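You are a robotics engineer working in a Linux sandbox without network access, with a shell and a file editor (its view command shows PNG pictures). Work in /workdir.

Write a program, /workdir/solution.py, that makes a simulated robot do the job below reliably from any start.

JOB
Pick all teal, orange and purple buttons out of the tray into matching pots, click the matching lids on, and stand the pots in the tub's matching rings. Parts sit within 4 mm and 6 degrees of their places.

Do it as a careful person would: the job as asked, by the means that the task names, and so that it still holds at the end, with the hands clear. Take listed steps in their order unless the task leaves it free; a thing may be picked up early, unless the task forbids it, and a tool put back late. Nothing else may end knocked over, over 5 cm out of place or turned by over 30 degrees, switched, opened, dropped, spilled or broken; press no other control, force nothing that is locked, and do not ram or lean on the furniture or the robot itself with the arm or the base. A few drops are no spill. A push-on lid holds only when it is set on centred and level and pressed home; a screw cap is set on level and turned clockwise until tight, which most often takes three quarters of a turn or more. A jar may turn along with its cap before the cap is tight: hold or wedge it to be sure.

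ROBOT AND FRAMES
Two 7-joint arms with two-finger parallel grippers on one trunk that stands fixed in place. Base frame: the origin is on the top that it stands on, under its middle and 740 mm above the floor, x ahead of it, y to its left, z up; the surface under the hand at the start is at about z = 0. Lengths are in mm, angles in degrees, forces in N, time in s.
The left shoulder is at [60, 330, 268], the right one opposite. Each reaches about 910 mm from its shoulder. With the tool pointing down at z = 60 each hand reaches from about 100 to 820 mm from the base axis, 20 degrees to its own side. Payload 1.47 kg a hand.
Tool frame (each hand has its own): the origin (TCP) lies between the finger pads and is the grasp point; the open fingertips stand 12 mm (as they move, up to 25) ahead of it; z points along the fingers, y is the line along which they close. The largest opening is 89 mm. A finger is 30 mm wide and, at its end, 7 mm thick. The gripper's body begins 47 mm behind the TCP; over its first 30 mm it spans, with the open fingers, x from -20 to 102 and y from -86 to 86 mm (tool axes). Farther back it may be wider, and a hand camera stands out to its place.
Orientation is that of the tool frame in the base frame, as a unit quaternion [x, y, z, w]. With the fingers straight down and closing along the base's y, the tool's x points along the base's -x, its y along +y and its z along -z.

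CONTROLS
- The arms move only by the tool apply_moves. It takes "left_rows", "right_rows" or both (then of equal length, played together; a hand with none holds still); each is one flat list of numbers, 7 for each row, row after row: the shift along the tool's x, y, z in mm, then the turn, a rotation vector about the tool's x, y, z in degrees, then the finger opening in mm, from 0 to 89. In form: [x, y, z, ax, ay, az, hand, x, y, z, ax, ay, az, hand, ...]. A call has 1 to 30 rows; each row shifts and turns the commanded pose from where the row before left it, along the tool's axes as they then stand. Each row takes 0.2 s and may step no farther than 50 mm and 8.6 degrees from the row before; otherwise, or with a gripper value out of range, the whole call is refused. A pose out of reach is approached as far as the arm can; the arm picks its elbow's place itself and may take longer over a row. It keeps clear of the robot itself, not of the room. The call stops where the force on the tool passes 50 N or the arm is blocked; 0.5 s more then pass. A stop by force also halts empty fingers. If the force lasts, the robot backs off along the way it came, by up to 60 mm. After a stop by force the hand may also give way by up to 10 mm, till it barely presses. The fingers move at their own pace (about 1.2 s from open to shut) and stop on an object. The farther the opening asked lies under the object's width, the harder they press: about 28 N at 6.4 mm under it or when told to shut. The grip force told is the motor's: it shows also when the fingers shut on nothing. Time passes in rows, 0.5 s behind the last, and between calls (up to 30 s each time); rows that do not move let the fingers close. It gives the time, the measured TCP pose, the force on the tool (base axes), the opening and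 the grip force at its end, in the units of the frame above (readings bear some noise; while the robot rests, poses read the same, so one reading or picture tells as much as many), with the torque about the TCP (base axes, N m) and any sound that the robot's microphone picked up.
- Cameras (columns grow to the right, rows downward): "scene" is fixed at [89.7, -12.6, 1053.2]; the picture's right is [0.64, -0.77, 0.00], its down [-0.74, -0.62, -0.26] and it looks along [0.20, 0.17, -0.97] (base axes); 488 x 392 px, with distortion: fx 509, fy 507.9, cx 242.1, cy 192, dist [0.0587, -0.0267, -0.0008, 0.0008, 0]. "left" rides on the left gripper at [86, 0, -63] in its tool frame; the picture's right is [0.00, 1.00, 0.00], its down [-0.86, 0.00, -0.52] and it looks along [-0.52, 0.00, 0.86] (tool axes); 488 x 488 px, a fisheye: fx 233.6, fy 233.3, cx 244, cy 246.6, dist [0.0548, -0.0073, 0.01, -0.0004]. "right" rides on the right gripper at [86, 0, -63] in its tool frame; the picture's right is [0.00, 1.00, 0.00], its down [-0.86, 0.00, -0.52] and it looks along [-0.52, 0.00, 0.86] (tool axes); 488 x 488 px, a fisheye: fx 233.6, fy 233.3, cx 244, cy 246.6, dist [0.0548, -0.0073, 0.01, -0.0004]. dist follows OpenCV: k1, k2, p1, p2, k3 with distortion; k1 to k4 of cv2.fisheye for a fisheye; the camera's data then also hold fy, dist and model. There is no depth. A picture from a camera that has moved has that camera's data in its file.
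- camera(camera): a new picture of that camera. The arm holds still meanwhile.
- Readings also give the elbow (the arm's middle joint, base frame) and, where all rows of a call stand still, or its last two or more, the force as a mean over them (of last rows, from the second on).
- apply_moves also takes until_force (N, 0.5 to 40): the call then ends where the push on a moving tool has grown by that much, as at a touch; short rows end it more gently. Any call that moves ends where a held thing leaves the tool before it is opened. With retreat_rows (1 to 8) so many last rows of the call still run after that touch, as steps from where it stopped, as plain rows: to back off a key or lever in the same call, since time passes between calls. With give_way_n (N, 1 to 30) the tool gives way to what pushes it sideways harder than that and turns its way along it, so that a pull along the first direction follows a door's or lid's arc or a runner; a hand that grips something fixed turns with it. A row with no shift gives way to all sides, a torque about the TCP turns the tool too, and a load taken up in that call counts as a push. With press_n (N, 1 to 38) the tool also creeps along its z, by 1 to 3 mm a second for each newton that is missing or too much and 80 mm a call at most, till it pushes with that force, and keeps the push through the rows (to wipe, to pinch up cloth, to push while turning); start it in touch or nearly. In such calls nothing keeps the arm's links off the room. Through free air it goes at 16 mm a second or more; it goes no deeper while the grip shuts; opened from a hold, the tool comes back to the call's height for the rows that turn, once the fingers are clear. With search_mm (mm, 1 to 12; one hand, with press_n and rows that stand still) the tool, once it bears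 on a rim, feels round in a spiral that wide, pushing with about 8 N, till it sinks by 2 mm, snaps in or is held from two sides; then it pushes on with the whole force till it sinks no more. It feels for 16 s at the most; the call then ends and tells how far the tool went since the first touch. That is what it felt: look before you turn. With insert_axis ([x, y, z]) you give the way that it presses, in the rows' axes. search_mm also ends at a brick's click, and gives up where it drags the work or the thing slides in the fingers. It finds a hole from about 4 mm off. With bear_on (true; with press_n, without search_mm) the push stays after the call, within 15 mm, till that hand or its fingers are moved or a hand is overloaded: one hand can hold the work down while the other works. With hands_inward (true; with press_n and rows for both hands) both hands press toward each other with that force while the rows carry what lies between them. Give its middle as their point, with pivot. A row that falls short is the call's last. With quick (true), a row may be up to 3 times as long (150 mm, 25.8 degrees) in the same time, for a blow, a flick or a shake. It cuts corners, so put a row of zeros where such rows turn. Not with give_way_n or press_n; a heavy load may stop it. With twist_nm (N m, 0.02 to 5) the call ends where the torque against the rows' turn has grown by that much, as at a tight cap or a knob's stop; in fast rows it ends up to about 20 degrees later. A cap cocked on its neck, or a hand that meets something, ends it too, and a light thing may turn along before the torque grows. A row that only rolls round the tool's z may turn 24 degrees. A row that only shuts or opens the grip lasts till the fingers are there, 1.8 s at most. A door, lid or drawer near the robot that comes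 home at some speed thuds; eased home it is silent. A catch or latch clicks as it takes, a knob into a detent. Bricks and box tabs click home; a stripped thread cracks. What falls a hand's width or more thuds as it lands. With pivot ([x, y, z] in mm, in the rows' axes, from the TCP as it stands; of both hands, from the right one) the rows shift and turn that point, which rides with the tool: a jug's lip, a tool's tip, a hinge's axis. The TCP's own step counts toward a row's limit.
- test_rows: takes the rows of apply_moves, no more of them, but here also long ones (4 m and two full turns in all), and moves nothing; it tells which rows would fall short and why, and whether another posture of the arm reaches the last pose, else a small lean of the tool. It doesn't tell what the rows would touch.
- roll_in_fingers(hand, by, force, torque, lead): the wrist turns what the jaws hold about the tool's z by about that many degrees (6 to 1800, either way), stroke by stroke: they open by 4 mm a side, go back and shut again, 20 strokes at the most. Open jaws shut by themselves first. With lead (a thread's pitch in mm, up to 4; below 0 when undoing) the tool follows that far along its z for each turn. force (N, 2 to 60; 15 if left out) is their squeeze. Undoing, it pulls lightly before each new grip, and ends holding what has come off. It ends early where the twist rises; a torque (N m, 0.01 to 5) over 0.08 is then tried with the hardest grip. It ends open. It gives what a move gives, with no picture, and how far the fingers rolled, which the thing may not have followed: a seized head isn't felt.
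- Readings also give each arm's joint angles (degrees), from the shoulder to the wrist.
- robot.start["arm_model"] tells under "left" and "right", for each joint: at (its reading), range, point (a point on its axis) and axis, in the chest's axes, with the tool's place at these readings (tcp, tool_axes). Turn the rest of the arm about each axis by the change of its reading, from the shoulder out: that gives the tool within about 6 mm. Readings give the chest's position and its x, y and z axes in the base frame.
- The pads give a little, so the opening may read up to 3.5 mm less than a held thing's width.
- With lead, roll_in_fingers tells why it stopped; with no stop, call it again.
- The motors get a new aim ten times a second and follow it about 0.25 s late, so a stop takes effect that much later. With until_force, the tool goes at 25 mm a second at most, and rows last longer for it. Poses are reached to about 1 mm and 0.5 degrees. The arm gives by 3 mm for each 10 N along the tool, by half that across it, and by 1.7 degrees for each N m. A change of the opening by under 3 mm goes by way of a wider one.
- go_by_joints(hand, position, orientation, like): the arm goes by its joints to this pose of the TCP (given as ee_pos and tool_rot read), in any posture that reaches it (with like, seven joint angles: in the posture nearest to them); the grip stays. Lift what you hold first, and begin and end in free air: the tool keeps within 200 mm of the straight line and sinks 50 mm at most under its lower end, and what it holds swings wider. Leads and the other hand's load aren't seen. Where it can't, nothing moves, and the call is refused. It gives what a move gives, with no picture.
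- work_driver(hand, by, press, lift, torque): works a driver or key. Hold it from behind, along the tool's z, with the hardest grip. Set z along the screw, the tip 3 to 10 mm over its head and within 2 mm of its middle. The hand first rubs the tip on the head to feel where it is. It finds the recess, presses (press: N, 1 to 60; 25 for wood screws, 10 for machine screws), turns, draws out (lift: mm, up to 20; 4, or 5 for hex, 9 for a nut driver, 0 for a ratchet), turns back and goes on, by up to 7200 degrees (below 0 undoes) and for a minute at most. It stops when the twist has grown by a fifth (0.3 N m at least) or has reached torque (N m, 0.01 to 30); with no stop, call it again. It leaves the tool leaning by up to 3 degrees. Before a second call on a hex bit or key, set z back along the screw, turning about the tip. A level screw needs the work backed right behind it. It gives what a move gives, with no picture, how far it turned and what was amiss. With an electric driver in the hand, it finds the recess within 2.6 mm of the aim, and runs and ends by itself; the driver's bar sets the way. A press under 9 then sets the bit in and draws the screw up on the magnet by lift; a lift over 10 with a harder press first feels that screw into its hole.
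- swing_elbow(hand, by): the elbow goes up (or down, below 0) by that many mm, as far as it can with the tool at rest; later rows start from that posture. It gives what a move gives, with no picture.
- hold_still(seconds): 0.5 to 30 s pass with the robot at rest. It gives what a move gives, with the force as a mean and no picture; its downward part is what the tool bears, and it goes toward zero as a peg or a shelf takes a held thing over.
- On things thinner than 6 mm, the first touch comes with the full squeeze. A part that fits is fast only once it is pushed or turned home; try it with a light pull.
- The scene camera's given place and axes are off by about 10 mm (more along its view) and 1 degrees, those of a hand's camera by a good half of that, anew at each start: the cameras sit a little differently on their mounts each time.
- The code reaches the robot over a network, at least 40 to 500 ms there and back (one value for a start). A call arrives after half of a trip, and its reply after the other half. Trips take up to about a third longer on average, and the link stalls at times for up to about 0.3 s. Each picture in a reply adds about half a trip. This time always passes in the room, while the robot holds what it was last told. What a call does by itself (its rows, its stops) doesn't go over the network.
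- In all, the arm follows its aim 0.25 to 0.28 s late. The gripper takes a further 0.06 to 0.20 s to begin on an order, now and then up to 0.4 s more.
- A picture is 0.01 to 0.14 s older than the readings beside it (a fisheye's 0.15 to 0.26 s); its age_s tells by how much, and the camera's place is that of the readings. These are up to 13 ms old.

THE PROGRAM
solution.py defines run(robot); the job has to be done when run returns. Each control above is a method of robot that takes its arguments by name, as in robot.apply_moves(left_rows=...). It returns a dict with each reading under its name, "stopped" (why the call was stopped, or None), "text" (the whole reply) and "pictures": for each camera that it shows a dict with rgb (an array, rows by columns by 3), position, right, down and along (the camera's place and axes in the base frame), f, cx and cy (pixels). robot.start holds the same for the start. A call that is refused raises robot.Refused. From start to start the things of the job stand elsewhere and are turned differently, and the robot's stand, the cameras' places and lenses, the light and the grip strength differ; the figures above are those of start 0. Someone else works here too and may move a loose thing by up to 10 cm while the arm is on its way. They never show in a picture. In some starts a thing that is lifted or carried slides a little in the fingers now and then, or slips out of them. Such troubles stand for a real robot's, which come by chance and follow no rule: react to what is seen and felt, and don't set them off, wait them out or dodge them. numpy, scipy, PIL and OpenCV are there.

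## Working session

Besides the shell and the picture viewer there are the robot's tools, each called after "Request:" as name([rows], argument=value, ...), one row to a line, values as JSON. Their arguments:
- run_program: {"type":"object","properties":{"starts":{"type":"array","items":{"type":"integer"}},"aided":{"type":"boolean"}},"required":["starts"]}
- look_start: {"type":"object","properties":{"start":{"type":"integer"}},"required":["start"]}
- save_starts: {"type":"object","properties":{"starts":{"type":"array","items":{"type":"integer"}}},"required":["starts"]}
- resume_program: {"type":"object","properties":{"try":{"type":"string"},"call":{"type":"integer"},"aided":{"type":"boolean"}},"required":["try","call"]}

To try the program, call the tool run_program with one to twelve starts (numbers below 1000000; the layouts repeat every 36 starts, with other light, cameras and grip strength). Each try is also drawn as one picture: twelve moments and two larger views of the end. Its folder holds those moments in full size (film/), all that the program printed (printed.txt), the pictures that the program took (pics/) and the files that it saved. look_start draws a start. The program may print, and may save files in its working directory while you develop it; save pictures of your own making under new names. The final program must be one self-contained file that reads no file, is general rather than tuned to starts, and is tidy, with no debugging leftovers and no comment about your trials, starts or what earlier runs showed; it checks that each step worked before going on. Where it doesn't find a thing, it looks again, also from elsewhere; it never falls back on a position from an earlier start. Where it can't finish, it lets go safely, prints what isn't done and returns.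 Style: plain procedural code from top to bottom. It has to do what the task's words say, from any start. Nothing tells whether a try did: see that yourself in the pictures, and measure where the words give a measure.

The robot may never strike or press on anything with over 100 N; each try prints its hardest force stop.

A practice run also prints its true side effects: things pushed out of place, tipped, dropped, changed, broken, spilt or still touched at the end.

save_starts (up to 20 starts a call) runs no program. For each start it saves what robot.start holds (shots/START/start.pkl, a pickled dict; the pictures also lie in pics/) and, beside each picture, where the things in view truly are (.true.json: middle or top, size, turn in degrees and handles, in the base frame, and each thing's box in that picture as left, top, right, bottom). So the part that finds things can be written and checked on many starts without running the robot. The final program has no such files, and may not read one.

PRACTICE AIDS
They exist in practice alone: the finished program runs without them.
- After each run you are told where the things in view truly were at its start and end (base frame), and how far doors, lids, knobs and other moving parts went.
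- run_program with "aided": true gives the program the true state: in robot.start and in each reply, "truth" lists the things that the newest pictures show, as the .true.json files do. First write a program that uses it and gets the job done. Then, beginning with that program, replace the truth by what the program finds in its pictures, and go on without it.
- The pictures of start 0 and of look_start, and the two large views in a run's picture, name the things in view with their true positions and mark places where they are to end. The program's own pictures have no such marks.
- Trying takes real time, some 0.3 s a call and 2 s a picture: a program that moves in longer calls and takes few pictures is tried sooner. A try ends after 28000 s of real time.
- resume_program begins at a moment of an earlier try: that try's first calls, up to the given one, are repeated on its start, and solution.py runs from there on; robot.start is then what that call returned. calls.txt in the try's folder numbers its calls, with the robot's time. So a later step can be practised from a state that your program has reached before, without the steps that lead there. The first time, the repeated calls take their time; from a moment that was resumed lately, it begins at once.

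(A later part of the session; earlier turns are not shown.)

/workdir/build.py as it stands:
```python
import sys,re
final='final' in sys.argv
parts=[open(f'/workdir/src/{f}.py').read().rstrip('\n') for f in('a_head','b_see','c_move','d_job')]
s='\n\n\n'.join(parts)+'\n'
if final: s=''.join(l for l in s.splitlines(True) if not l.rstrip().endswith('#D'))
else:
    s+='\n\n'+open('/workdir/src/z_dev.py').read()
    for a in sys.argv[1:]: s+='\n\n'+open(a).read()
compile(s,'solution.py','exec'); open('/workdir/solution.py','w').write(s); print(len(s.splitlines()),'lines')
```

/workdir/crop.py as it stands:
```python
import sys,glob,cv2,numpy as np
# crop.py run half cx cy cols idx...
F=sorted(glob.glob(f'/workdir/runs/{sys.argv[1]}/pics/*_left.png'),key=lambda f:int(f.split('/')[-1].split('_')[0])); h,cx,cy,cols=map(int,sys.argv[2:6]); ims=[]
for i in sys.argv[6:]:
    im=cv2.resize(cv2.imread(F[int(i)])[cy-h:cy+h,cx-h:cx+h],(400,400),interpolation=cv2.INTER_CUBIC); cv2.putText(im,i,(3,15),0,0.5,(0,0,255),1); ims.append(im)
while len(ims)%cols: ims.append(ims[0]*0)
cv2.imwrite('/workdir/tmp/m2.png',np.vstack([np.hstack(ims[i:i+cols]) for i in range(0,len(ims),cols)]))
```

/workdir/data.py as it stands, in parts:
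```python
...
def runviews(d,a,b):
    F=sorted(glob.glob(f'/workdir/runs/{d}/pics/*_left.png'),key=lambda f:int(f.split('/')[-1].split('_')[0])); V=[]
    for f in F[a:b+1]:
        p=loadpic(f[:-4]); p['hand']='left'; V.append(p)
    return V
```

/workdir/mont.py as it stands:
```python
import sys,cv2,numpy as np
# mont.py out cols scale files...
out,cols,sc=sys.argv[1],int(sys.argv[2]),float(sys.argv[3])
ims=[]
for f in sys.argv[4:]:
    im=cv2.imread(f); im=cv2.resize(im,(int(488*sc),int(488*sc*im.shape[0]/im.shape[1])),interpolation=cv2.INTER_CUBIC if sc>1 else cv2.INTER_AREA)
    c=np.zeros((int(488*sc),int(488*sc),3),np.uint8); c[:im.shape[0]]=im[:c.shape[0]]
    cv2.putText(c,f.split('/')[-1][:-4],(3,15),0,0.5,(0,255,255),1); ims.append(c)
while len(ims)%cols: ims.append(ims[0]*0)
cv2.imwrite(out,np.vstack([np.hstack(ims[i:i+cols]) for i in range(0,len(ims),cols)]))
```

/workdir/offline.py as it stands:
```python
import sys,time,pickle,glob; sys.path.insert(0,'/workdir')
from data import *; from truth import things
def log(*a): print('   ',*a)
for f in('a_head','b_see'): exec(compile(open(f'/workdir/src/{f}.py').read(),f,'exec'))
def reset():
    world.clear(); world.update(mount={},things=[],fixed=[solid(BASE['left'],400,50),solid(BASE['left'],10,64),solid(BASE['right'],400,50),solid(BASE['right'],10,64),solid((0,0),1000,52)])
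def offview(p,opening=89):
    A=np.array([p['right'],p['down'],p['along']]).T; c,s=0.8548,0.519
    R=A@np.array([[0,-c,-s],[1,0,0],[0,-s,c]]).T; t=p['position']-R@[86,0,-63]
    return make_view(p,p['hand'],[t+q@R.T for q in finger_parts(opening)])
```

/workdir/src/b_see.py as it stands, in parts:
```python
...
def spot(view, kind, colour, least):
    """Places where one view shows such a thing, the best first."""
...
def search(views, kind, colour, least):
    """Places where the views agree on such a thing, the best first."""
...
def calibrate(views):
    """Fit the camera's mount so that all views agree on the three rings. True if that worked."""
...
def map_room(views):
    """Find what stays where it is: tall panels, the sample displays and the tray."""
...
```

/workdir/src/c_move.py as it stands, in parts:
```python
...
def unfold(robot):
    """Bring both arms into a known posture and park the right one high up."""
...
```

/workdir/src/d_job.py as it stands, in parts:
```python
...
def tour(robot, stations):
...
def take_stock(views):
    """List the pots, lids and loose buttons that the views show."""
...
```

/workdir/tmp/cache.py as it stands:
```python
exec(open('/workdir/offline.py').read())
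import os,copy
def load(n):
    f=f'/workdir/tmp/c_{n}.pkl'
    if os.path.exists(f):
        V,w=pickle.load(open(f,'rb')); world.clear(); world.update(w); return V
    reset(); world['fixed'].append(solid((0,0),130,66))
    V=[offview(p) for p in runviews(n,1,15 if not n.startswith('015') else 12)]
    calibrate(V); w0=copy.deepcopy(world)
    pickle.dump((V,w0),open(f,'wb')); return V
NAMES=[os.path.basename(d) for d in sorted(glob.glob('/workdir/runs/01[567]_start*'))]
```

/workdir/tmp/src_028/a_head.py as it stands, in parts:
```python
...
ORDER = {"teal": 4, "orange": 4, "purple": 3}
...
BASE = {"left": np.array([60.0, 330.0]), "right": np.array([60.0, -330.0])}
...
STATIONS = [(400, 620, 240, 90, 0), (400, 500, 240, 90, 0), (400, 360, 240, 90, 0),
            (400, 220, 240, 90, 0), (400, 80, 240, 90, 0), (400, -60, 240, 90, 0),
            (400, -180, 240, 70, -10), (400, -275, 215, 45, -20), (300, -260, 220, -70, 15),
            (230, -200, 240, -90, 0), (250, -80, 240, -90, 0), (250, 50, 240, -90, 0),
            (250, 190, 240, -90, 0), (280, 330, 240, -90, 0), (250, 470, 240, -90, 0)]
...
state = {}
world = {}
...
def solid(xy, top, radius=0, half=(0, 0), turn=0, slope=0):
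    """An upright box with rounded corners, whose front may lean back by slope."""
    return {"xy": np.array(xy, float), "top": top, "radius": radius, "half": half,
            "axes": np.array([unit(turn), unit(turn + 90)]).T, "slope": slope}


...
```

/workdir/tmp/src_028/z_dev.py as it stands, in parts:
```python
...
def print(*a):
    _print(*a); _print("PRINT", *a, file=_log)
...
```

```bash
cd /workdir && cat > tmp/u1.py <<'EOF'
exec(open('/workdir/tmp/cache.py').read())
for f in('c_move','d_job'): exec(compile(open(f'/workdir/src/{f}.py').read(),f,'exec'))
def log(*a): print('   ',*a)
def log_thing(k,c,xy,s): print('    ',c,k,xy.round(),'%.2f'%s)
n=sys.argv[1]
reset(); world['fixed'].append(solid((0,0),130,66)); world.update(clicked=set(),filled=dict.fromkeys(ORDER,0))
V=[offview(p) for p in runviews(n,1,15)]
for c in ORDER:
    print(c,[(i,xy.round().tolist(),round(float(s),2)) for i,v in enumerate(V) for xy,s in spot(v,'ring',c,0.1)[:1]])
if calibrate(V):
    map_room(V); take_stock(V)
    for c in ORDER:
        for k in('pot','lid'): print(c,k,[(xy.round().tolist(),round(float(s),2)) for xy,s in search(V,k,c,0.2)[:3]])
EOF
python3 tmp/u1.py 028_start143; python3 tmp/u1.py 028_start115; python3 mont.py tmp/m.png 3 1 runs/028_start143/pics/{021,024,027}_left.png $(ls runs/028_start115/pics/*_left.png | sed -n '3,5p')
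```

```text
teal [(0, [258.0, 452.0], 0.18), (1, [248.0, 454.0], 0.16), (2, [260.0, -82.0], 0.11), (3, [264.0, -90.0], 0.16), (4, [266.0, -98.0], 0.15), (5, [348.0, -166.0], 0.14), (6, [336.0, -154.0], 0.17), (8, [256.0, -38.0], 0.12), (9, [318.0, -176.0], 0.13), (10, [264.0, -66.0], 0.23), (11, [350.0, 326.0], 0.15), (12, [252.0, 438.0], 0.13), (13, [248.0, 438.0], 0.17), (14, [262.0, 440.0], 0.13)]
orange [(0, [420.0, 480.0], 0.32), (1, [446.0, 130.0], 0.47), (2, [446.0, 130.0], 0.7), (3, [446.0, 130.0], 0.8), (4, [446.0, 132.0], 0.81), (5, [444.0, 134.0], 0.78), (6, [478.0, -216.0], 0.11), (7, [398.0, -180.0], 0.12), (8, [450.0, -142.0], 0.13), (9, [598.0, 74.0], 0.11), (10, [270.0, 416.0], 0.21), (11, [436.0, 122.0], 0.78), (12, [438.0, 120.0], 0.81), (13, [450.0, 328.0], 0.32), (14, [452.0, 316.0], 0.39)]
purple [(0, [528.0, 586.0], 0.17), (1, [530.0, 658.0], 0.2), (2, [546.0, -88.0], 0.11), (4, [628.0, 146.0], 0.1), (5, [228.0, 110.0], 0.13), (8, [574.0, -46.0], 0.11), (9, [578.0, -52.0], 0.11), (10, [276.0, 344.0], 0.13), (11, [282.0, 336.0], 0.17), (12, [278.0, 334.0], 0.13), (14, [198.0, 284.0], 0.1)]
teal [(0, [366.0, 174.0], 0.2), (1, [246.0, 344.0], 0.23), (2, [362.0, 200.0], 0.27), (3, [458.0, 110.0], 0.75), (4, [456.0, 116.0], 0.91), (5, [456.0, 118.0], 1.0), (6, [618.0, -134.0], 0.13), (7, [188.0, -146.0], 0.12), (8, [186.0, -152.0], 0.12), (9, [380.0, 250.0], 0.2), (10, [382.0, 230.0], 0.23), (11, [466.0, 110.0], 0.78), (12, [466.0, 108.0], 0.84), (13, [382.0, 202.0], 0.2), (14, [272.0, 340.0], 0.18)]
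orange [(0, [414.0, 376.0], 0.34), (1, [458.0, 24.0], 0.4), (2, [458.0, 32.0], 0.58), (3, [458.0, 34.0], 0.91), (4, [456.0, 40.0], 1.0), (5, [456.0, 42.0], 1.0), (6, [360.0, -238.0], 0.12), (7, [326.0, -202.0], 0.12), (8, [406.0, -162.0], 0.15), (9, [274.0, 316.0], 0.18), (10, [464.0, 38.0], 0.94), (11, [466.0, 34.0], 1.0), (12, [466.0, 32.0], 1.0), (13, [476.0, 202.0], 0.3), (14, [276.0, 726.0], 0.34)]
purple [(0, [434.0, 762.0], 0.23), (1, [590.0, 506.0], 0.19), (2, [560.0, 310.0], 0.27), (3, [562.0, 318.0], 0.24), (4, [456.0, -36.0], 0.73), (5, [454.0, -34.0], 0.96), (6, [92.0, -36.0], 0.13), (7, [478.0, -244.0], 0.12), (8, [486.0, -160.0], 0.12), (9, [464.0, -36.0], 0.44), (10, [464.0, -38.0], 0.82), (11, [464.0, -42.0], 0.97), (12, [576.0, 330.0], 0.23), (13, [574.0, 312.0], 0.25), (14, [566.0, 560.0], 0.16)]
    calibrate left [ 2.3  2.5  8.5  0.3 -0.   0.4] misfit 0.16 24
    panel 876 turn 0 slope 0.58 foot 520 -222 305
    panel 146 turn 0 slope 0.58 foot 466 427 608
    stand [472. 550.] [200.  18.] 0
    board [344. 742.] [ 75. 208.] 90
    board [344. 345.] [210. 102.] 1
    tray [289.   21.5] (np.float32(0.09068654), np.float64(0.0))
     teal lid [ 225. -176.] 1.00
     orange lid [ 368. -196.] 1.00
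     purple lid [ 462. -203.] 1.00
     teal pot [369. 210.] 0.99
     orange pot [460. 212.] 1.00
     teal button [135. 197.] 0.99
     teal button [166. -85.] 0.99
     teal button [272. 213.] 0.98
     teal button [345. 124.] 0.97
     orange button [487. 303.] 1.00
     orange button [347.  -5.] 0.99
     orange button [172.  18.] 0.99
     orange button [249. 253.] 0.99
     purple button [186. 195.] 0.99
     purple button [301. 166.] 0.98
     purple button [118. -51.] 0.97
     pink button [289. -25.] 0.99
     pink button [248. 107.] 0.96
     black button [287.  19.] 0.99
     black button [332.  65.] 0.98
teal pot [([368.0, 210.0], 0.99), ([236.0, -178.0], 0.29), ([448.0, 108.0], 0.28)]
teal lid [([224.0, -176.0], 1.0), ([368.0, 202.0], 0.21)]
orange pot [([460.0, 212.0], 1.0), ([372.0, 774.0], 0.6), ([424.0, 772.0], 0.58)]
orange lid [([368.0, -196.0], 1.0), ([424.0, 324.0], 0.42), ([332.0, 780.0], 0.37)]
purple pot [([554.0, 314.0], 0.99), ([444.0, -38.0], 0.29), ([458.0, -188.0], 0.29)]
purple lid [([462.0, -200.0], 1.0), ([560.0, 314.0], 0.34)]
```

View /workdir/tmp/m.png

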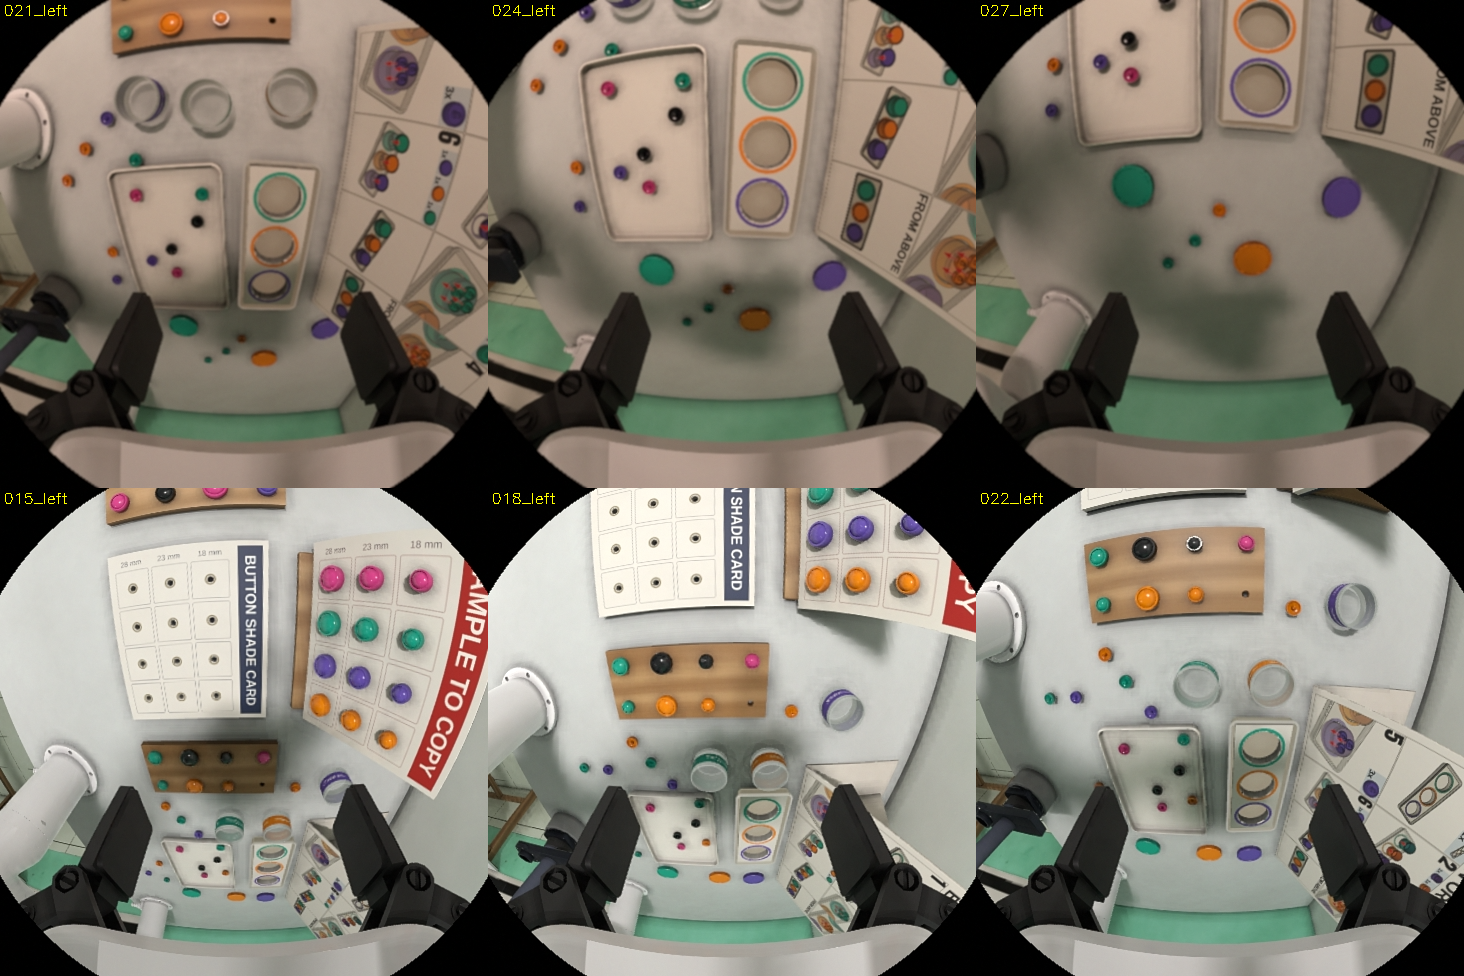

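View /workdir/runs/028_start119/film.png

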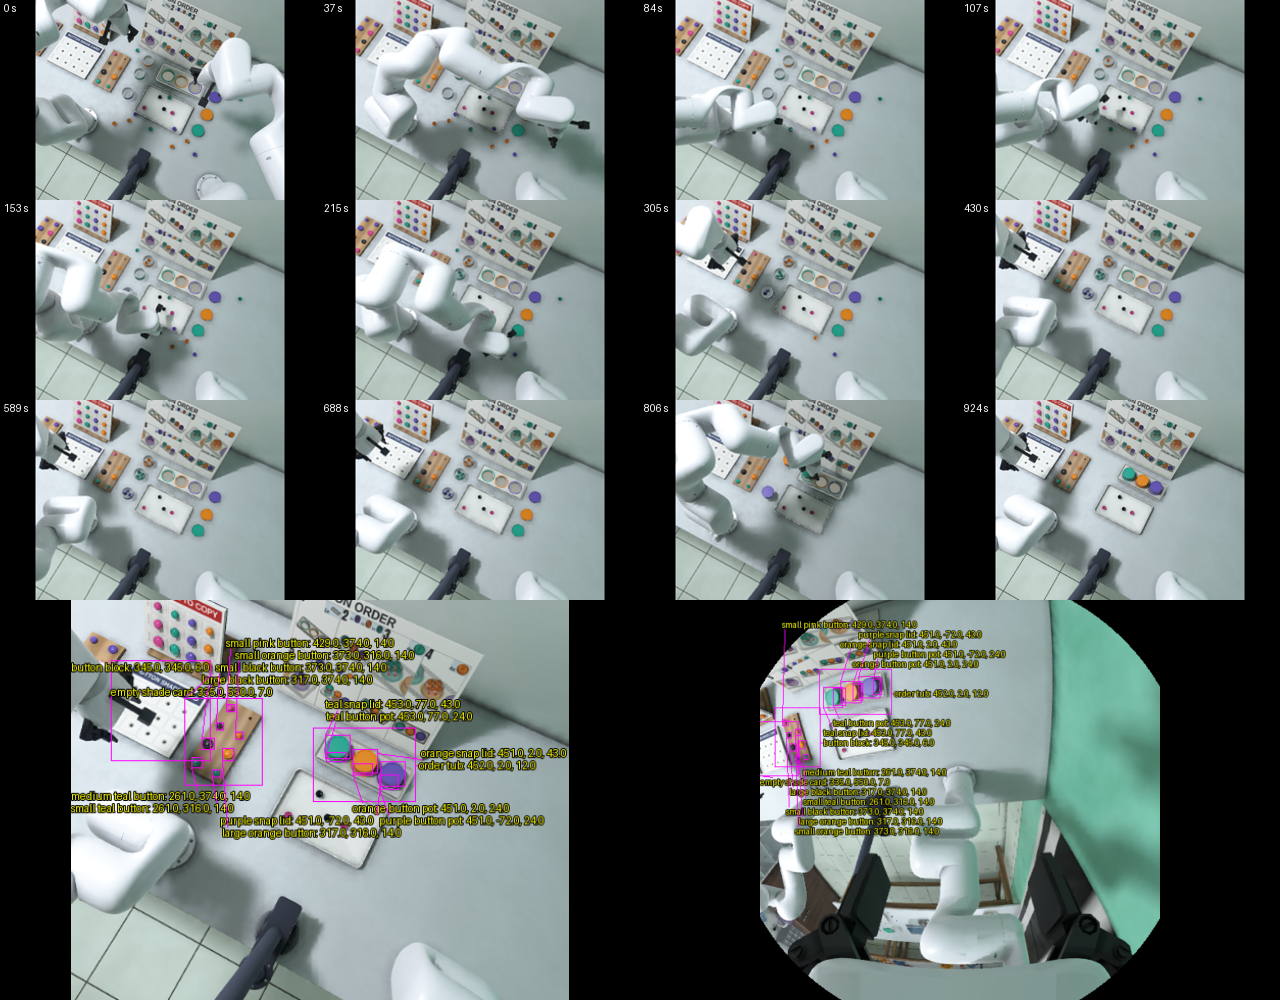

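View /workdir/runs/028_start140/film.png

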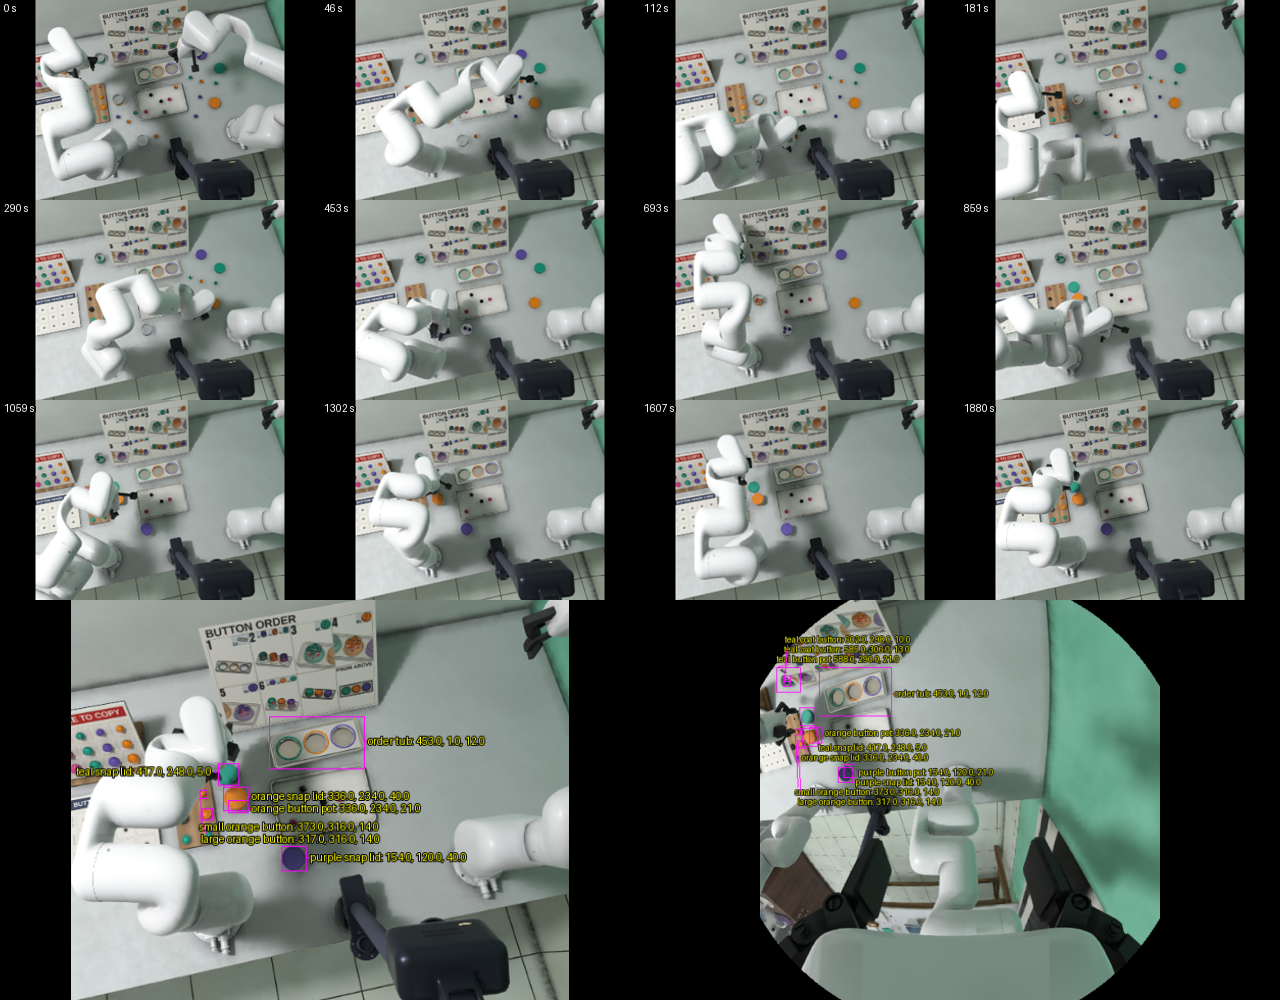

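```bash
cd /workdir && cat > tmp/u2.py <<'EOF'
exec(open('/workdir/tmp/cache.py').read())
for f in('c_move','d_job'): exec(compile(open(f'/workdir/src/{f}.py').read(),f,'exec'))
def log(*a): print('   ',*a)
def log_thing(k,c,xy,s): print('    ',c,k,xy.round(),'%.2f'%s)
n=sys.argv[1]
P=runviews(n,0,9999)
print(len(P))
print(' '.join('%d:%s'%(i,','.join('%d'%a for a in p['position'])) for i,p in enumerate(P) if p['position'][2]<245))
reset(); world['fixed'].append(solid((0,0),130,66)); world.update(clicked=set(ORDER),filled=dict(ORDER),stood=set(ORDER))
V=[offview(p) for p in P[1:16]]
calibrate(V); map_room(V)
V=[offview(p) for p in P[-15:]]; take_stock(V)
EOF
python3 tmp/u2.py 028_start119 | cut -c1-3000;  python3 tmp/u2.py 028_start140 | cut -c1-3500
```

```text
194
16:161,90,129 17:539,166,164 18:540,166,179 19:255,105,144 20:531,242,169 21:537,242,180 22:276,122,160 23:297,294,167 24:302,290,182 25:258,33,156 26:447,281,163 27:452,284,182 28:425,26,159 29:449,254,167 30:447,254,179 31:317,-62,162 32:349,250,167 33:353,254,179 34:225,-134,159 35:539,235,169 36:533,241,179 37:567,330,157 38:451,226,164 39:453,224,180 40:279,-178,158 48:491,-164,226 56:85,-158,159 57:198,154,165 58:200,150,179 59:527,-329,183 60:489,185,168 61:485,180,179 62:272,-96,159 63:528,260,165 64:527,259,180 71:420,-67,244 72:455,-179,204 80:514,710,154 81:506,709,159 97:515,739,158 98:508,736,159 106:490,-166,225 121:459,-175,205 129:490,791,160 130:482,785,160 138:470,-202,243 153:492,-164,224 161:212,-230,156 162:453,153,166 163:453,153,157 164:377,-263,157 165:536,150,166 166:537,148,158 167:490,-256,156 168:330,147,165 169:330,147,158 170:471,178,181 171:520,37,164 172:523,34,158 173:521,130,182 174:468,-73,166 175:464,-77,163 176:308,127,182 177:459,-154,161 178:458,-153,163 186:455,-176,205
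    calibrate left [-6.  -7.4  5.9 -0.2  0.4  0.2] misfit 0.16 22
    panel 564 turn 0 slope 0.54 foot 533 -127 302
    panel 38 turn 0 slope 0.54 foot 471 433 596
    stand [473. 552.] [194.  14.] 0
    board [358. 346.] [ 98. 180.] 90
    tray [290.5  21.5] (np.float32(0.08237964), np.float64(0.0))
     teal closed [453.  79.] 1.10
     orange closed [450.   3.] 1.10
     purple closed [451. -70.] 1.10
     purple button [431. 729.] 0.90
     pink button [289. -23.] 0.98
     pink button [249. 108.] 0.92
     black button [289.  21.] 0.98
     black button [333.  68.] 0.93
322
16:283,124,141 17:417,206,169 18:416,203,178 19:132,50,157 20:351,230,145 28:490,-166,223 36:173,144,162 37:344,324,166 38:342,324,180 39:252,81,156 40:572,371,165 41:573,373,177 42:323,6,164 43:585,392,166 44:586,389,182 45:256,-112,159 46:240,166,163 47:236,166,180 48:429,-76,161 49:397,265,166 50:401,265,178 51:354,-211,156 52:230,101,168 53:230,101,180 54:458,-112,158 55:562,365,166 56:557,363,182 57:419,-154,159 58:355,309,168 59:360,308,181 60:399,-236,159 61:570,367,162 62:571,367,182 63:281,194,101 64:170,37,164 65:177,39,180 73:459,-176,204 81:519,718,155 82:508,721,158 105:489,-166,222 113:422,-383,180 114:370,173,155 115:564,376,163 116:563,375,193 124:456,-177,203 132:138,-247,152 133:292,160,162 134:292,157,160 135:561,-263,177 136:104,-22,154 137:117,43,164 138:112,43,162 139:373,173,152 140:562,376,164 141:561,376,193 157:370,172,153 158:561,376,164 159:560,377,195 167:489,-163,224 175:372,178,156 176:562,371,163 177:563,372,190 185:457,-177,204 193:368,174,155 194:564,372,162 195:565,370,193 203:473,-204,242 211:366,173,158 212:562,377,164 213:562,378,192 221:488,-164,225 229:366,172,153 230:564,372,162 231:565,371,194 239:458,-177,203 247:371,175,155 248:564,372,165 249:565,372,193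 257:471,-203,242 265:373,173,156 266:564,373,165 267:564,372,196 275:489,-167,223 283:366,173,155 284:563,373,161 285:563,372,192 293:456,-176,206 301:371,174,161 302:563,378,161 303:563,378,192 311:472,-202,244 319:371,173,154 320:564,371,163 321:564,372,193
    calibrate left [ 5.8 -0.8  4.1 -0.1  0.8 -0.5] misfit 0.2 24
    panel 524 turn 0 slope 0.58 foot 528 -196 234
    panel 48 turn 0 slope 0.58 foot 472 434 608
    stand [474. 550.] [196.  15.] 0
    board [345. 345.] [ 98. 206.] 90
    tray [290.5  20. ] (np.float32(0.086347), np.float64(0.0))
     teal lid [418. 249.] 0.72
     orange closed [336. 234.] 0.91
     purple closed [154. 119.] 1.10
     teal pot [588. 290.] 0.97
     purple button [434. 742.] 0.90
     pink button [289. -28.] 0.99
     pink button [250. 103.] 0.93
     pink button [261. 744.] 0.93
     black button [289.  16.] 0.98
     black button [334.  61.] 0.95
```

```bash
cd /workdir && python3 crop.py 028_start140 200 244 244 3 115 116 140 141 133 137 && ls -d runs/0{15,16,17,18,19,20,21,22,23,24,26,27,28}_* | wc -l; for r in 015 016 017 018 019 020 021 022 023 024 025 026 027 028; do echo $r $(ls -d runs/${r}_* | sed 's/.*start//'); done; nproc; free -g | head -2
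```

```text
76
015 1 11 15 18 2 24 26 32 6 7
016 0
017 16 2 26 7
018 37 42 43 46 47 50 52 60 62 63 67 68
019 16
020 37 43 46 47 50 52 62 63
021 52
022 52
023 52
024 103 75 76 77 80 81 84 85 87 88 89 98
025 89
026 88
027 100 101 85 88 90 91 92 93 94 95 97 98
028 108 110 115 118 119 132 135 138 140 141 142 143
2
               total        used        free      shared  buff/cache   available
Mem:               3           0           3           0           0           3
```

View /workdir/tmp/m2.png

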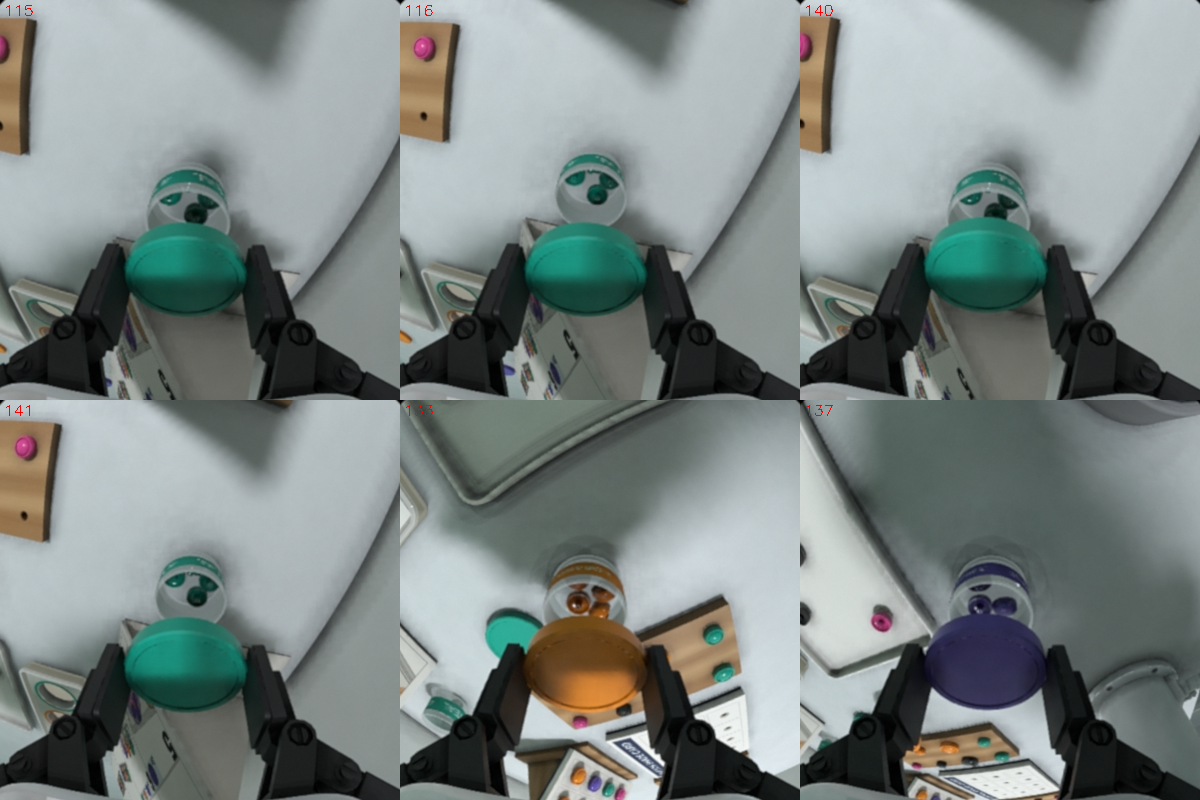

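```bash
cd /workdir && cat > tmp/u3.py <<'EOF'
exec(open('/workdir/tmp/cache.py').read())
def log(*a): pass
P=runviews('028_start140',0,141)
reset(); V=[offview(p) for p in P[1:16]]; calibrate(V); map_room(V)
ims=[]
for i in (115,116,133):
    v=offview(P[i],58); im=np.asarray(P[i]['rgb']).copy(); im[v['clear']==0]//=3; ims.append(im[:,:,::-1])
cv2.imwrite('/workdir/tmp/m.png',np.hstack(ims))
EOF
python3 tmp/u3.py; ls shots | wc -l; ls shots | tr '\n' ' '
```

```text
36
0 1 10 11 12 13 14 15 16 17 18 19 2 20 21 22 23 24 25 26 27 28 29 3 30 31 32 33 34 35 4 5 6 7 8 9 
```

View /workdir/tmp/m.png

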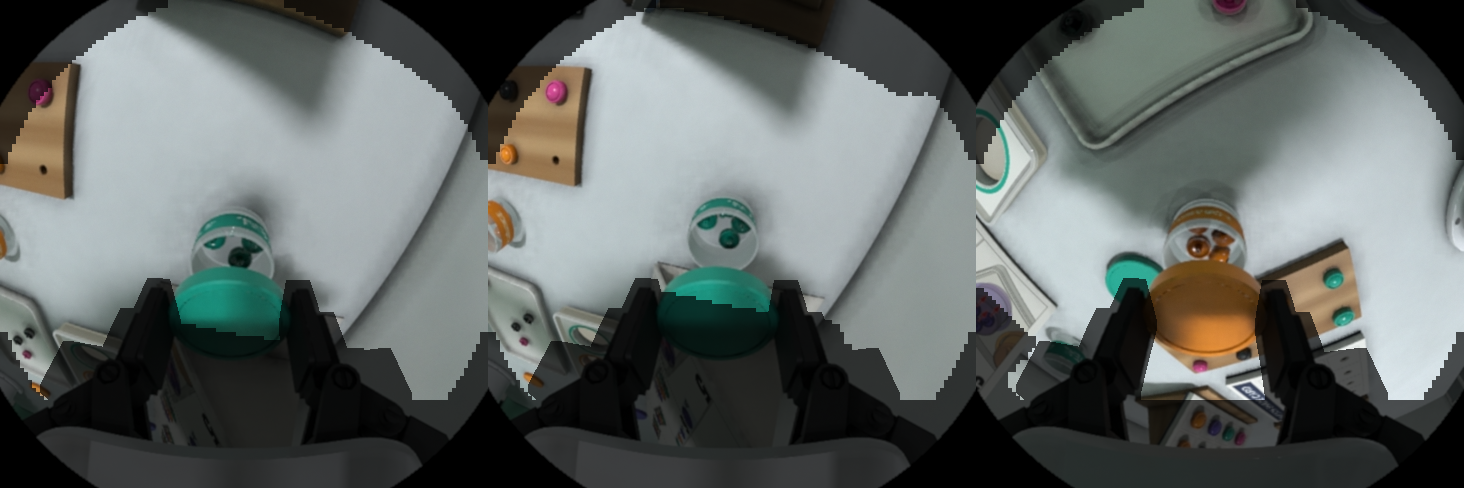

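Request:
save_starts(starts=[200,201,202,203,204,205,206,207,208,209,210,211,212,213,214,215,216,217,218,219])

```text
shots/200: start.pkl, pics/000_scene.true.json, pics/000_right.true.json, pics/000_left.true.json
shots/201: start.pkl, pics/000_scene.true.json, pics/000_right.true.json, pics/000_left.true.json
shots/202: start.pkl, pics/000_scene.true.json, pics/000_right.true.json, pics/000_left.true.json
shots/203: start.pkl, pics/000_scene.true.json, pics/000_right.true.json, pics/000_left.true.json
shots/204: start.pkl, pics/000_scene.true.json, pics/000_right.true.json, pics/000_left.true.json
shots/205: start.pkl, pics/000_scene.true.json, pics/000_right.true.json, pics/000_left.true.json
shots/206: start.pkl, pics/000_scene.true.json, pics/000_right.true.json, pics/000_left.true.json
shots/207: start.pkl, pics/000_scene.true.json, pics/000_right.true.json, pics/000_left.true.json
shots/208: start.pkl, pics/000_scene.true.json, pics/000_right.true.json, pics/000_left.true.json
shots/209: start.pkl, pics/000_scene.true.json, pics/000_right.true.json, pics/000_left.true.json
shots/210: start.pkl, pics/000_scene.true.json, pics/000_right.true.json, pics/000_left.true.json
shots/211: start.pkl, pics/000_scene.true.json, pics/000_right.true.json, pics/000_left.true.json
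shots/212: start.pkl, pics/000_scene.true.json, pics/000_right.true.json, pics/000_left.true.json
shots/213: start.pkl, pics/000_scene.true.json, pics/000_right.true.json, pics/000_left.true.json
shots/214: start.pkl, pics/000_scene.true.json, pics/000_right.true.json, pics/000_left.true.json
shots/215: start.pkl, pics/000_scene.true.json, pics/000_right.true.json, pics/000_left.true.json
shots/216: start.pkl, pics/000_scene.true.json, pics/000_right.true.json, pics/000_left.true.json
shots/217: start.pkl, pics/000_scene.true.json, pics/000_right.true.json, pics/000_left.true.json
shots/218: start.pkl, pics/000_scene.true.json, pics/000_right.true.json, pics/000_left.true.json
shots/219: start.pkl, pics/000_scene.true.json, pics/000_right.true.json, pics/000_left.true.json
```

Request:
save_starts(starts=[220,221,222,223,224,225,226,227,228,229,230,231,232,233,234,235,236,237,238,239])

```text
shots/220: start.pkl, pics/000_scene.true.json, pics/000_right.true.json, pics/000_left.true.json
shots/221: start.pkl, pics/000_scene.true.json, pics/000_right.true.json, pics/000_left.true.json
shots/222: start.pkl, pics/000_scene.true.json, pics/000_right.true.json, pics/000_left.true.json
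shots/223: start.pkl, pics/000_scene.true.json, pics/000_right.true.json, pics/000_left.true.json
shots/224: start.pkl, pics/000_scene.true.json, pics/000_right.true.json, pics/000_left.true.json
shots/225: start.pkl, pics/000_scene.true.json, pics/000_right.true.json, pics/000_left.true.json
shots/226: start.pkl, pics/000_scene.true.json, pics/000_right.true.json, pics/000_left.true.json
shots/227: start.pkl, pics/000_scene.true.json, pics/000_right.true.json, pics/000_left.true.json
shots/228: start.pkl, pics/000_scene.true.json, pics/000_right.true.json, pics/000_left.true.json
shots/229: start.pkl, pics/000_scene.true.json, pics/000_right.true.json, pics/000_left.true.json
shots/230: start.pkl, pics/000_scene.true.json, pics/000_right.true.json, pics/000_left.true.json
shots/231: start.pkl, pics/000_scene.true.json, pics/000_right.true.json, pics/000_left.true.json
shots/232: start.pkl, pics/000_scene.true.json, pics/000_right.true.json, pics/000_left.true.json
shots/233: start.pkl, pics/000_scene.true.json, pics/000_right.true.json, pics/000_left.true.json
shots/234: start.pkl, pics/000_scene.true.json, pics/000_right.true.json, pics/000_left.true.json
shots/235: start.pkl, pics/000_scene.true.json, pics/000_right.true.json, pics/000_left.true.json
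shots/236: start.pkl, pics/000_scene.true.json, pics/000_right.true.json, pics/000_left.true.json
shots/237: start.pkl, pics/000_scene.true.json, pics/000_right.true.json, pics/000_left.true.json
shots/238: start.pkl, pics/000_scene.true.json, pics/000_right.true.json, pics/000_left.true.json
shots/239: start.pkl, pics/000_scene.true.json, pics/000_right.true.json, pics/000_left.true.json
```

Request:
save_starts(starts=[240,241,242,243,244,245,246,247,248,249,250,251,252,253,254,255,256,257,258,259])

```text
shots/240: start.pkl, pics/000_scene.true.json, pics/000_right.true.json, pics/000_left.true.json
shots/241: start.pkl, pics/000_scene.true.json, pics/000_right.true.json, pics/000_left.true.json
shots/242: start.pkl, pics/000_scene.true.json, pics/000_right.true.json, pics/000_left.true.json
shots/243: start.pkl, pics/000_scene.true.json, pics/000_right.true.json, pics/000_left.true.json
shots/244: start.pkl, pics/000_scene.true.json, pics/000_right.true.json, pics/000_left.true.json
shots/245: start.pkl, pics/000_scene.true.json, pics/000_right.true.json, pics/000_left.true.json
shots/246: start.pkl, pics/000_scene.true.json, pics/000_right.true.json, pics/000_left.true.json
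shots/247: start.pkl, pics/000_scene.true.json, pics/000_right.true.json, pics/000_left.true.json
shots/248: start.pkl, pics/000_scene.true.json, pics/000_right.true.json, pics/000_left.true.json
shots/249: start.pkl, pics/000_scene.true.json, pics/000_right.true.json, pics/000_left.true.json
shots/250: start.pkl, pics/000_scene.true.json, pics/000_right.true.json, pics/000_left.true.json
shots/251: start.pkl, pics/000_scene.true.json, pics/000_right.true.json, pics/000_left.true.json
shots/252: start.pkl, pics/000_scene.true.json, pics/000_right.true.json, pics/000_left.true.json
shots/253: start.pkl, pics/000_scene.true.json, pics/000_right.true.json, pics/000_left.true.json
shots/254: start.pkl, pics/000_scene.true.json, pics/000_right.true.json, pics/000_left.true.json
shots/255: start.pkl, pics/000_scene.true.json, pics/000_right.true.json, pics/000_left.true.json
shots/256: start.pkl, pics/000_scene.true.json, pics/000_right.true.json, pics/000_left.true.json
shots/257: start.pkl, pics/000_scene.true.json, pics/000_right.true.json, pics/000_left.true.json
shots/258: start.pkl, pics/000_scene.true.json, pics/000_right.true.json, pics/000_left.true.json
shots/259: start.pkl, pics/000_scene.true.json, pics/000_right.true.json, pics/000_left.true.json
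```

Request:
save_starts(starts=[260,261,262,263,264,265,266,267,268,269,270,271,272,273,274,275,276,277,278,279])

```text
shots/260: start.pkl, pics/000_scene.true.json, pics/000_right.true.json, pics/000_left.true.json
shots/261: start.pkl, pics/000_scene.true.json, pics/000_right.true.json, pics/000_left.true.json
shots/262: start.pkl, pics/000_scene.true.json, pics/000_right.true.json, pics/000_left.true.json
shots/263: start.pkl, pics/000_scene.true.json, pics/000_right.true.json, pics/000_left.true.json
shots/264: start.pkl, pics/000_scene.true.json, pics/000_right.true.json, pics/000_left.true.json
shots/265: start.pkl, pics/000_scene.true.json, pics/000_right.true.json, pics/000_left.true.json
shots/266: start.pkl, pics/000_scene.true.json, pics/000_right.true.json, pics/000_left.true.json
shots/267: start.pkl, pics/000_scene.true.json, pics/000_right.true.json, pics/000_left.true.json
shots/268: start.pkl, pics/000_scene.true.json, pics/000_right.true.json, pics/000_left.true.json
shots/269: start.pkl, pics/000_scene.true.json, pics/000_right.true.json, pics/000_left.true.json
shots/270: start.pkl, pics/000_scene.true.json, pics/000_right.true.json, pics/000_left.true.json
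shots/271: start.pkl, pics/000_scene.true.json, pics/000_right.true.json, pics/000_left.true.json
shots/272: start.pkl, pics/000_scene.true.json, pics/000_right.true.json, pics/000_left.true.json
shots/273: start.pkl, pics/000_scene.true.json, pics/000_right.true.json, pics/000_left.true.json
shots/274: start.pkl, pics/000_scene.true.json, pics/000_right.true.json, pics/000_left.true.json
shots/275: start.pkl, pics/000_scene.true.json, pics/000_right.true.json, pics/000_left.true.json
shots/276: start.pkl, pics/000_scene.true.json, pics/000_right.true.json, pics/000_left.true.json
shots/277: start.pkl, pics/000_scene.true.json, pics/000_right.true.json, pics/000_left.true.json
shots/278: start.pkl, pics/000_scene.true.json, pics/000_right.true.json, pics/000_left.true.json
shots/279: start.pkl, pics/000_scene.true.json, pics/000_right.true.json, pics/000_left.true.json
```

Request:
save_starts(starts=[280,281,282,283,284,285,286,287,288,289,290,291,292,293,294,295,296,297,298,299])

```text
shots/280: start.pkl, pics/000_scene.true.json, pics/000_right.true.json, pics/000_left.true.json
shots/281: start.pkl, pics/000_scene.true.json, pics/000_right.true.json, pics/000_left.true.json
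shots/282: start.pkl, pics/000_scene.true.json, pics/000_right.true.json, pics/000_left.true.json
shots/283: start.pkl, pics/000_scene.true.json, pics/000_right.true.json, pics/000_left.true.json
shots/284: start.pkl, pics/000_scene.true.json, pics/000_right.true.json, pics/000_left.true.json
shots/285: start.pkl, pics/000_scene.true.json, pics/000_right.true.json, pics/000_left.true.json
shots/286: start.pkl, pics/000_scene.true.json, pics/000_right.true.json, pics/000_left.true.json
shots/287: start.pkl, pics/000_scene.true.json, pics/000_right.true.json, pics/000_left.true.json
shots/288: start.pkl, pics/000_scene.true.json, pics/000_right.true.json, pics/000_left.true.json
shots/289: start.pkl, pics/000_scene.true.json, pics/000_right.true.json, pics/000_left.true.json
shots/290: start.pkl, pics/000_scene.true.json, pics/000_right.true.json, pics/000_left.true.json
shots/291: start.pkl, pics/000_scene.true.json, pics/000_right.true.json, pics/000_left.true.json
shots/292: start.pkl, pics/000_scene.true.json, pics/000_right.true.json, pics/000_left.true.json
shots/293: start.pkl, pics/000_scene.true.json, pics/000_right.true.json, pics/000_left.true.json
shots/294: start.pkl, pics/000_scene.true.json, pics/000_right.true.json, pics/000_left.true.json
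shots/295: start.pkl, pics/000_scene.true.json, pics/000_right.true.json, pics/000_left.true.json
shots/296: start.pkl, pics/000_scene.true.json, pics/000_right.true.json, pics/000_left.true.json
shots/297: start.pkl, pics/000_scene.true.json, pics/000_right.true.json, pics/000_left.true.json
shots/298: start.pkl, pics/000_scene.true.json, pics/000_right.true.json, pics/000_left.true.json
shots/299: start.pkl, pics/000_scene.true.json, pics/000_right.true.json, pics/000_left.true.json
```

```bash
cd /workdir && cat > tmp/u4.py <<'EOF'
import glob,cv2,numpy as np
R=[]
for d in sorted(glob.glob('/workdir/shots/*'),key=lambda d:int(d.split('/')[-1])):
    im=cv2.imread(d+'/pics/000_left.png')[:,:,::-1].astype(np.float32)
    yy,xx=np.mgrid[:488,:488]; m=(np.hypot(xx-244,yy-246)<240)&(yy<290)
    p=im[m]; sat=1-p.min(1)/(p.max(1)+1); p=p[(sat<0.3)&(p.max(1)>70)&(p.max(1)<250)]
    g=im.mean(2); 
    # sharpness on the finger edge
    e=cv2.Sobel(g,cv2.CV_32F,1,0)[310:340,100:180]; a=np.abs(e); sharp=np.median(a.max(1)/np.ptp(g[310:340,100:180],axis=1))/4
    noise=np.median(np.abs(g-cv2.medianBlur(g,3))[m]+0)
    R.append((int(d.split('/')[-1]),np.median(p[:,0]/p[:,1]),np.median(p[:,2]/p[:,1]),np.median(g[m]),np.percentile(g[m],95),(im.max(2)[m]>252).mean(),sharp,np.std((g-cv2.GaussianBlur(g,(0,0),1))[450:470,200:290])))
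R=np.array(R); np.set_printoptions(precision=2,suppress=True,linewidth=200)
print(np.percentile(R,[0,5,25,50,75,95,100],axis=0))
for k,n in enumerate(['R/G','B/G','median','p95','clip','sharp','noise'],1):
    o=np.argsort(R[:,k]); print(n,'low',R[o[:6],0].astype(int),'high',R[o[-6:],0].astype(int))
o=np.argsort(R[:,1]/R[:,2]); print('cold',R[o[:8],0].astype(int),'warm',R[o[-8:],0].astype(int))
o=np.argsort(R[:,1]*R[:,2]); print('green',R[o[:8],0].astype(int),'magenta',R[o[-8:],0].astype(int))
for s in (143,119,115,140):
    im=cv2.imread(f'/workdir/runs/028_start{s}/pics/000_left.png')[:,:,::-1].astype(np.float32); p=im[m]; sat=1-p.min(1)/(p.max(1)+1); p=p[(sat<0.3)&(p.max(1)>70)&(p.max(1)<250)]
    print(s,np.median(p[:,0]/p[:,1]),np.median(p[:,2]/p[:,1]),np.median(im.mean(2)[m]))
EOF
python3 tmp/u4.py
```

```text
[[  0.     0.91   0.9  100.33 138.33   0.     0.39   0.54]
 [  6.75   0.95   0.92 129.25 173.92   0.     0.49   0.55]
 [ 33.75   0.98   0.95 144.08 195.58   0.     0.58   0.57]
 [231.5    1.     0.97 154.83 209.33   0.     0.67   0.6 ]
 [265.25   1.02   1.   166.42 224.5    0.     0.74   1.1 ]
 [292.25   1.05   1.03 193.   251.58   0.08   0.81   3.  ]
 [299.     1.07   1.07 220.   255.     0.22   0.86   8.38]]
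R/G low [246 220  29  25 259 208] high [270 268  28 256 204 265]
B/G low [265 223 263 268 266 234] high [210 201  25 246 248   3]
median low [235 211 254  34   7  28] high [276  12 278  18 240 291]
p95 low [235  34  16 211 256 293] high [276  12  18   1 278 240]
clip low [  3   7  10  21  28 212] high [276 216  32 278  18 240]
sharp low [292 267   3  10   1   7] high [  0  24 216 281 296   9]
noise low [242 238 266 210 223 249] high [  0 277  32 230 254  16]
cold [246   3 248  25 220 208 294 212] warm [234 266 223 224 204 256 268 265]
green [263 254   8  33 223 235 287 251] magenta [ 12 298  21   3 248 282  27   0]
143 1.1210191 0.8920863 137.0
119 0.93564355 1.0236686 170.66667
115 1.0 0.9456522 153.33333
140 0.955 0.9954751 168.33333
```

```bash
cd /workdir && cat truth.py; cat > tmp/x5.py <<'EOF'
def run(robot):
    state.update(robot.start, opening=89, heard="")
    world.update(mount={}, things=[], failed=[], held=None, surveys=0, clicked=set(), stood=set(), filled=dict.fromkeys(ORDER, 0))
    world["fixed"] = [solid((0, 0), 1000, 52), solid((0, 0), 130, 66)]
    for xy in BASE.values():
        world["fixed"] += [solid(xy, 400, 50), solid(xy, 10, 64)]
    unfold(robot)
    tour(robot, STATIONS)
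    import json
    json.dump(_truth, open("truth.json", "w"))
EOF
python3 - <<'EOF'
import json,glob
for s in (7,223,259,295,11,227,263):
    T={}
    for f in glob.glob(f'/workdir/shots/{s}/pics/*.true.json'):
        j=json.load(open(f)); j=j if isinstance(j,list) else j.get('things',j)
        for t in j:
            if 'coat' not in t['name'] and 'small' not in t['name'] and 'large' not in t['name'] and 'medium' not in t['name']: T[t['name'],tuple(round(a) for a in t['centre'])]=t
    print(s,s%36,sorted(T))
names=set()
for f in glob.glob(f'/workdir/shots/*/pics/*.true.json'):
    j=json.load(open(f)); j=j if isinstance(j,list) else j.get('things',j)
    names|={(t['name'],tuple(round(a) for a in t['size'])) for t in j}
for n in sorted(names): print(n)
EOF
```

```text
import json,pickle,numpy as np
def things(s):
    T={}
    for c in ['scene','left','right']:
        for t in json.load(open(f'/workdir/shots/{s}/pics/000_{c}.true.json'))['things']:
            T[(t['name'],tuple(t['centre']))]=t
    return list(T.values())
def start(s): return pickle.load(open(f'/workdir/shots/{s}/start.pkl','rb'))
7 7 [('orange button pot', (461, 211, 21)), ('order tub', (457, 36, 12)), ('purple button pot', (555, 313, 21)), ('teal button pot', (370, 210, 21)), ('teal snap lid', (225, -177, 5))]
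223 7 [('orange button pot', (461, 211, 21)), ('order tub', (457, 36, 12)), ('purple button pot', (555, 313, 21)), ('teal button pot', (370, 210, 21)), ('teal snap lid', (225, -176, 5))]
259 7 [('orange button pot', (461, 211, 21)), ('order tub', (457, 36, 12)), ('purple button pot', (555, 313, 21)), ('teal button pot', (370, 210, 21)), ('teal snap lid', (225, -176, 5))]
295 7 [('orange button pot', (461, 211, 21)), ('order tub', (457, 36, 12)), ('purple button pot', (555, 313, 21)), ('teal button pot', (370, 210, 21)), ('teal snap lid', (225, -176, 5))]
11 11 [('orange button pot', (470, 201, 21)), ('order tub', (453, 5, 12)), ('purple button pot', (273, 210, 21)), ('teal button pot', (388, 207, 21)), ('teal snap lid', (271, -172, 5))]
227 11 [('orange button pot', (470, 201, 21)), ('order tub', (453, 5, 12)), ('purple button pot', (273, 210, 21)), ('teal button pot', (388, 207, 21)), ('teal snap lid', (271, -172, 5))]
263 11 [('orange button pot', (470, 202, 21)), ('order tub', (453, 5, 12)), ('purple button pot', (273, 211, 21)), ('teal button pot', (388, 208, 21)), ('teal snap lid', (271, -172, 5))]
('orange button pot', (54, 54, 42))
('orange coat button', (19, 19, 14))
('orange snap lid', (59, 59, 10))
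('order tub', (244, 98, 24))
('purple button pot', (54, 54, 42))
('purple coat button', (19, 19, 14))
('teal button pot', (54, 54, 42))
('teal coat button', (19, 19, 14))
('teal snap lid', (59, 59, 10))
```

```bash
cd /workdir && python3 build.py tmp/x5.py
```

```text
1404 lines
```

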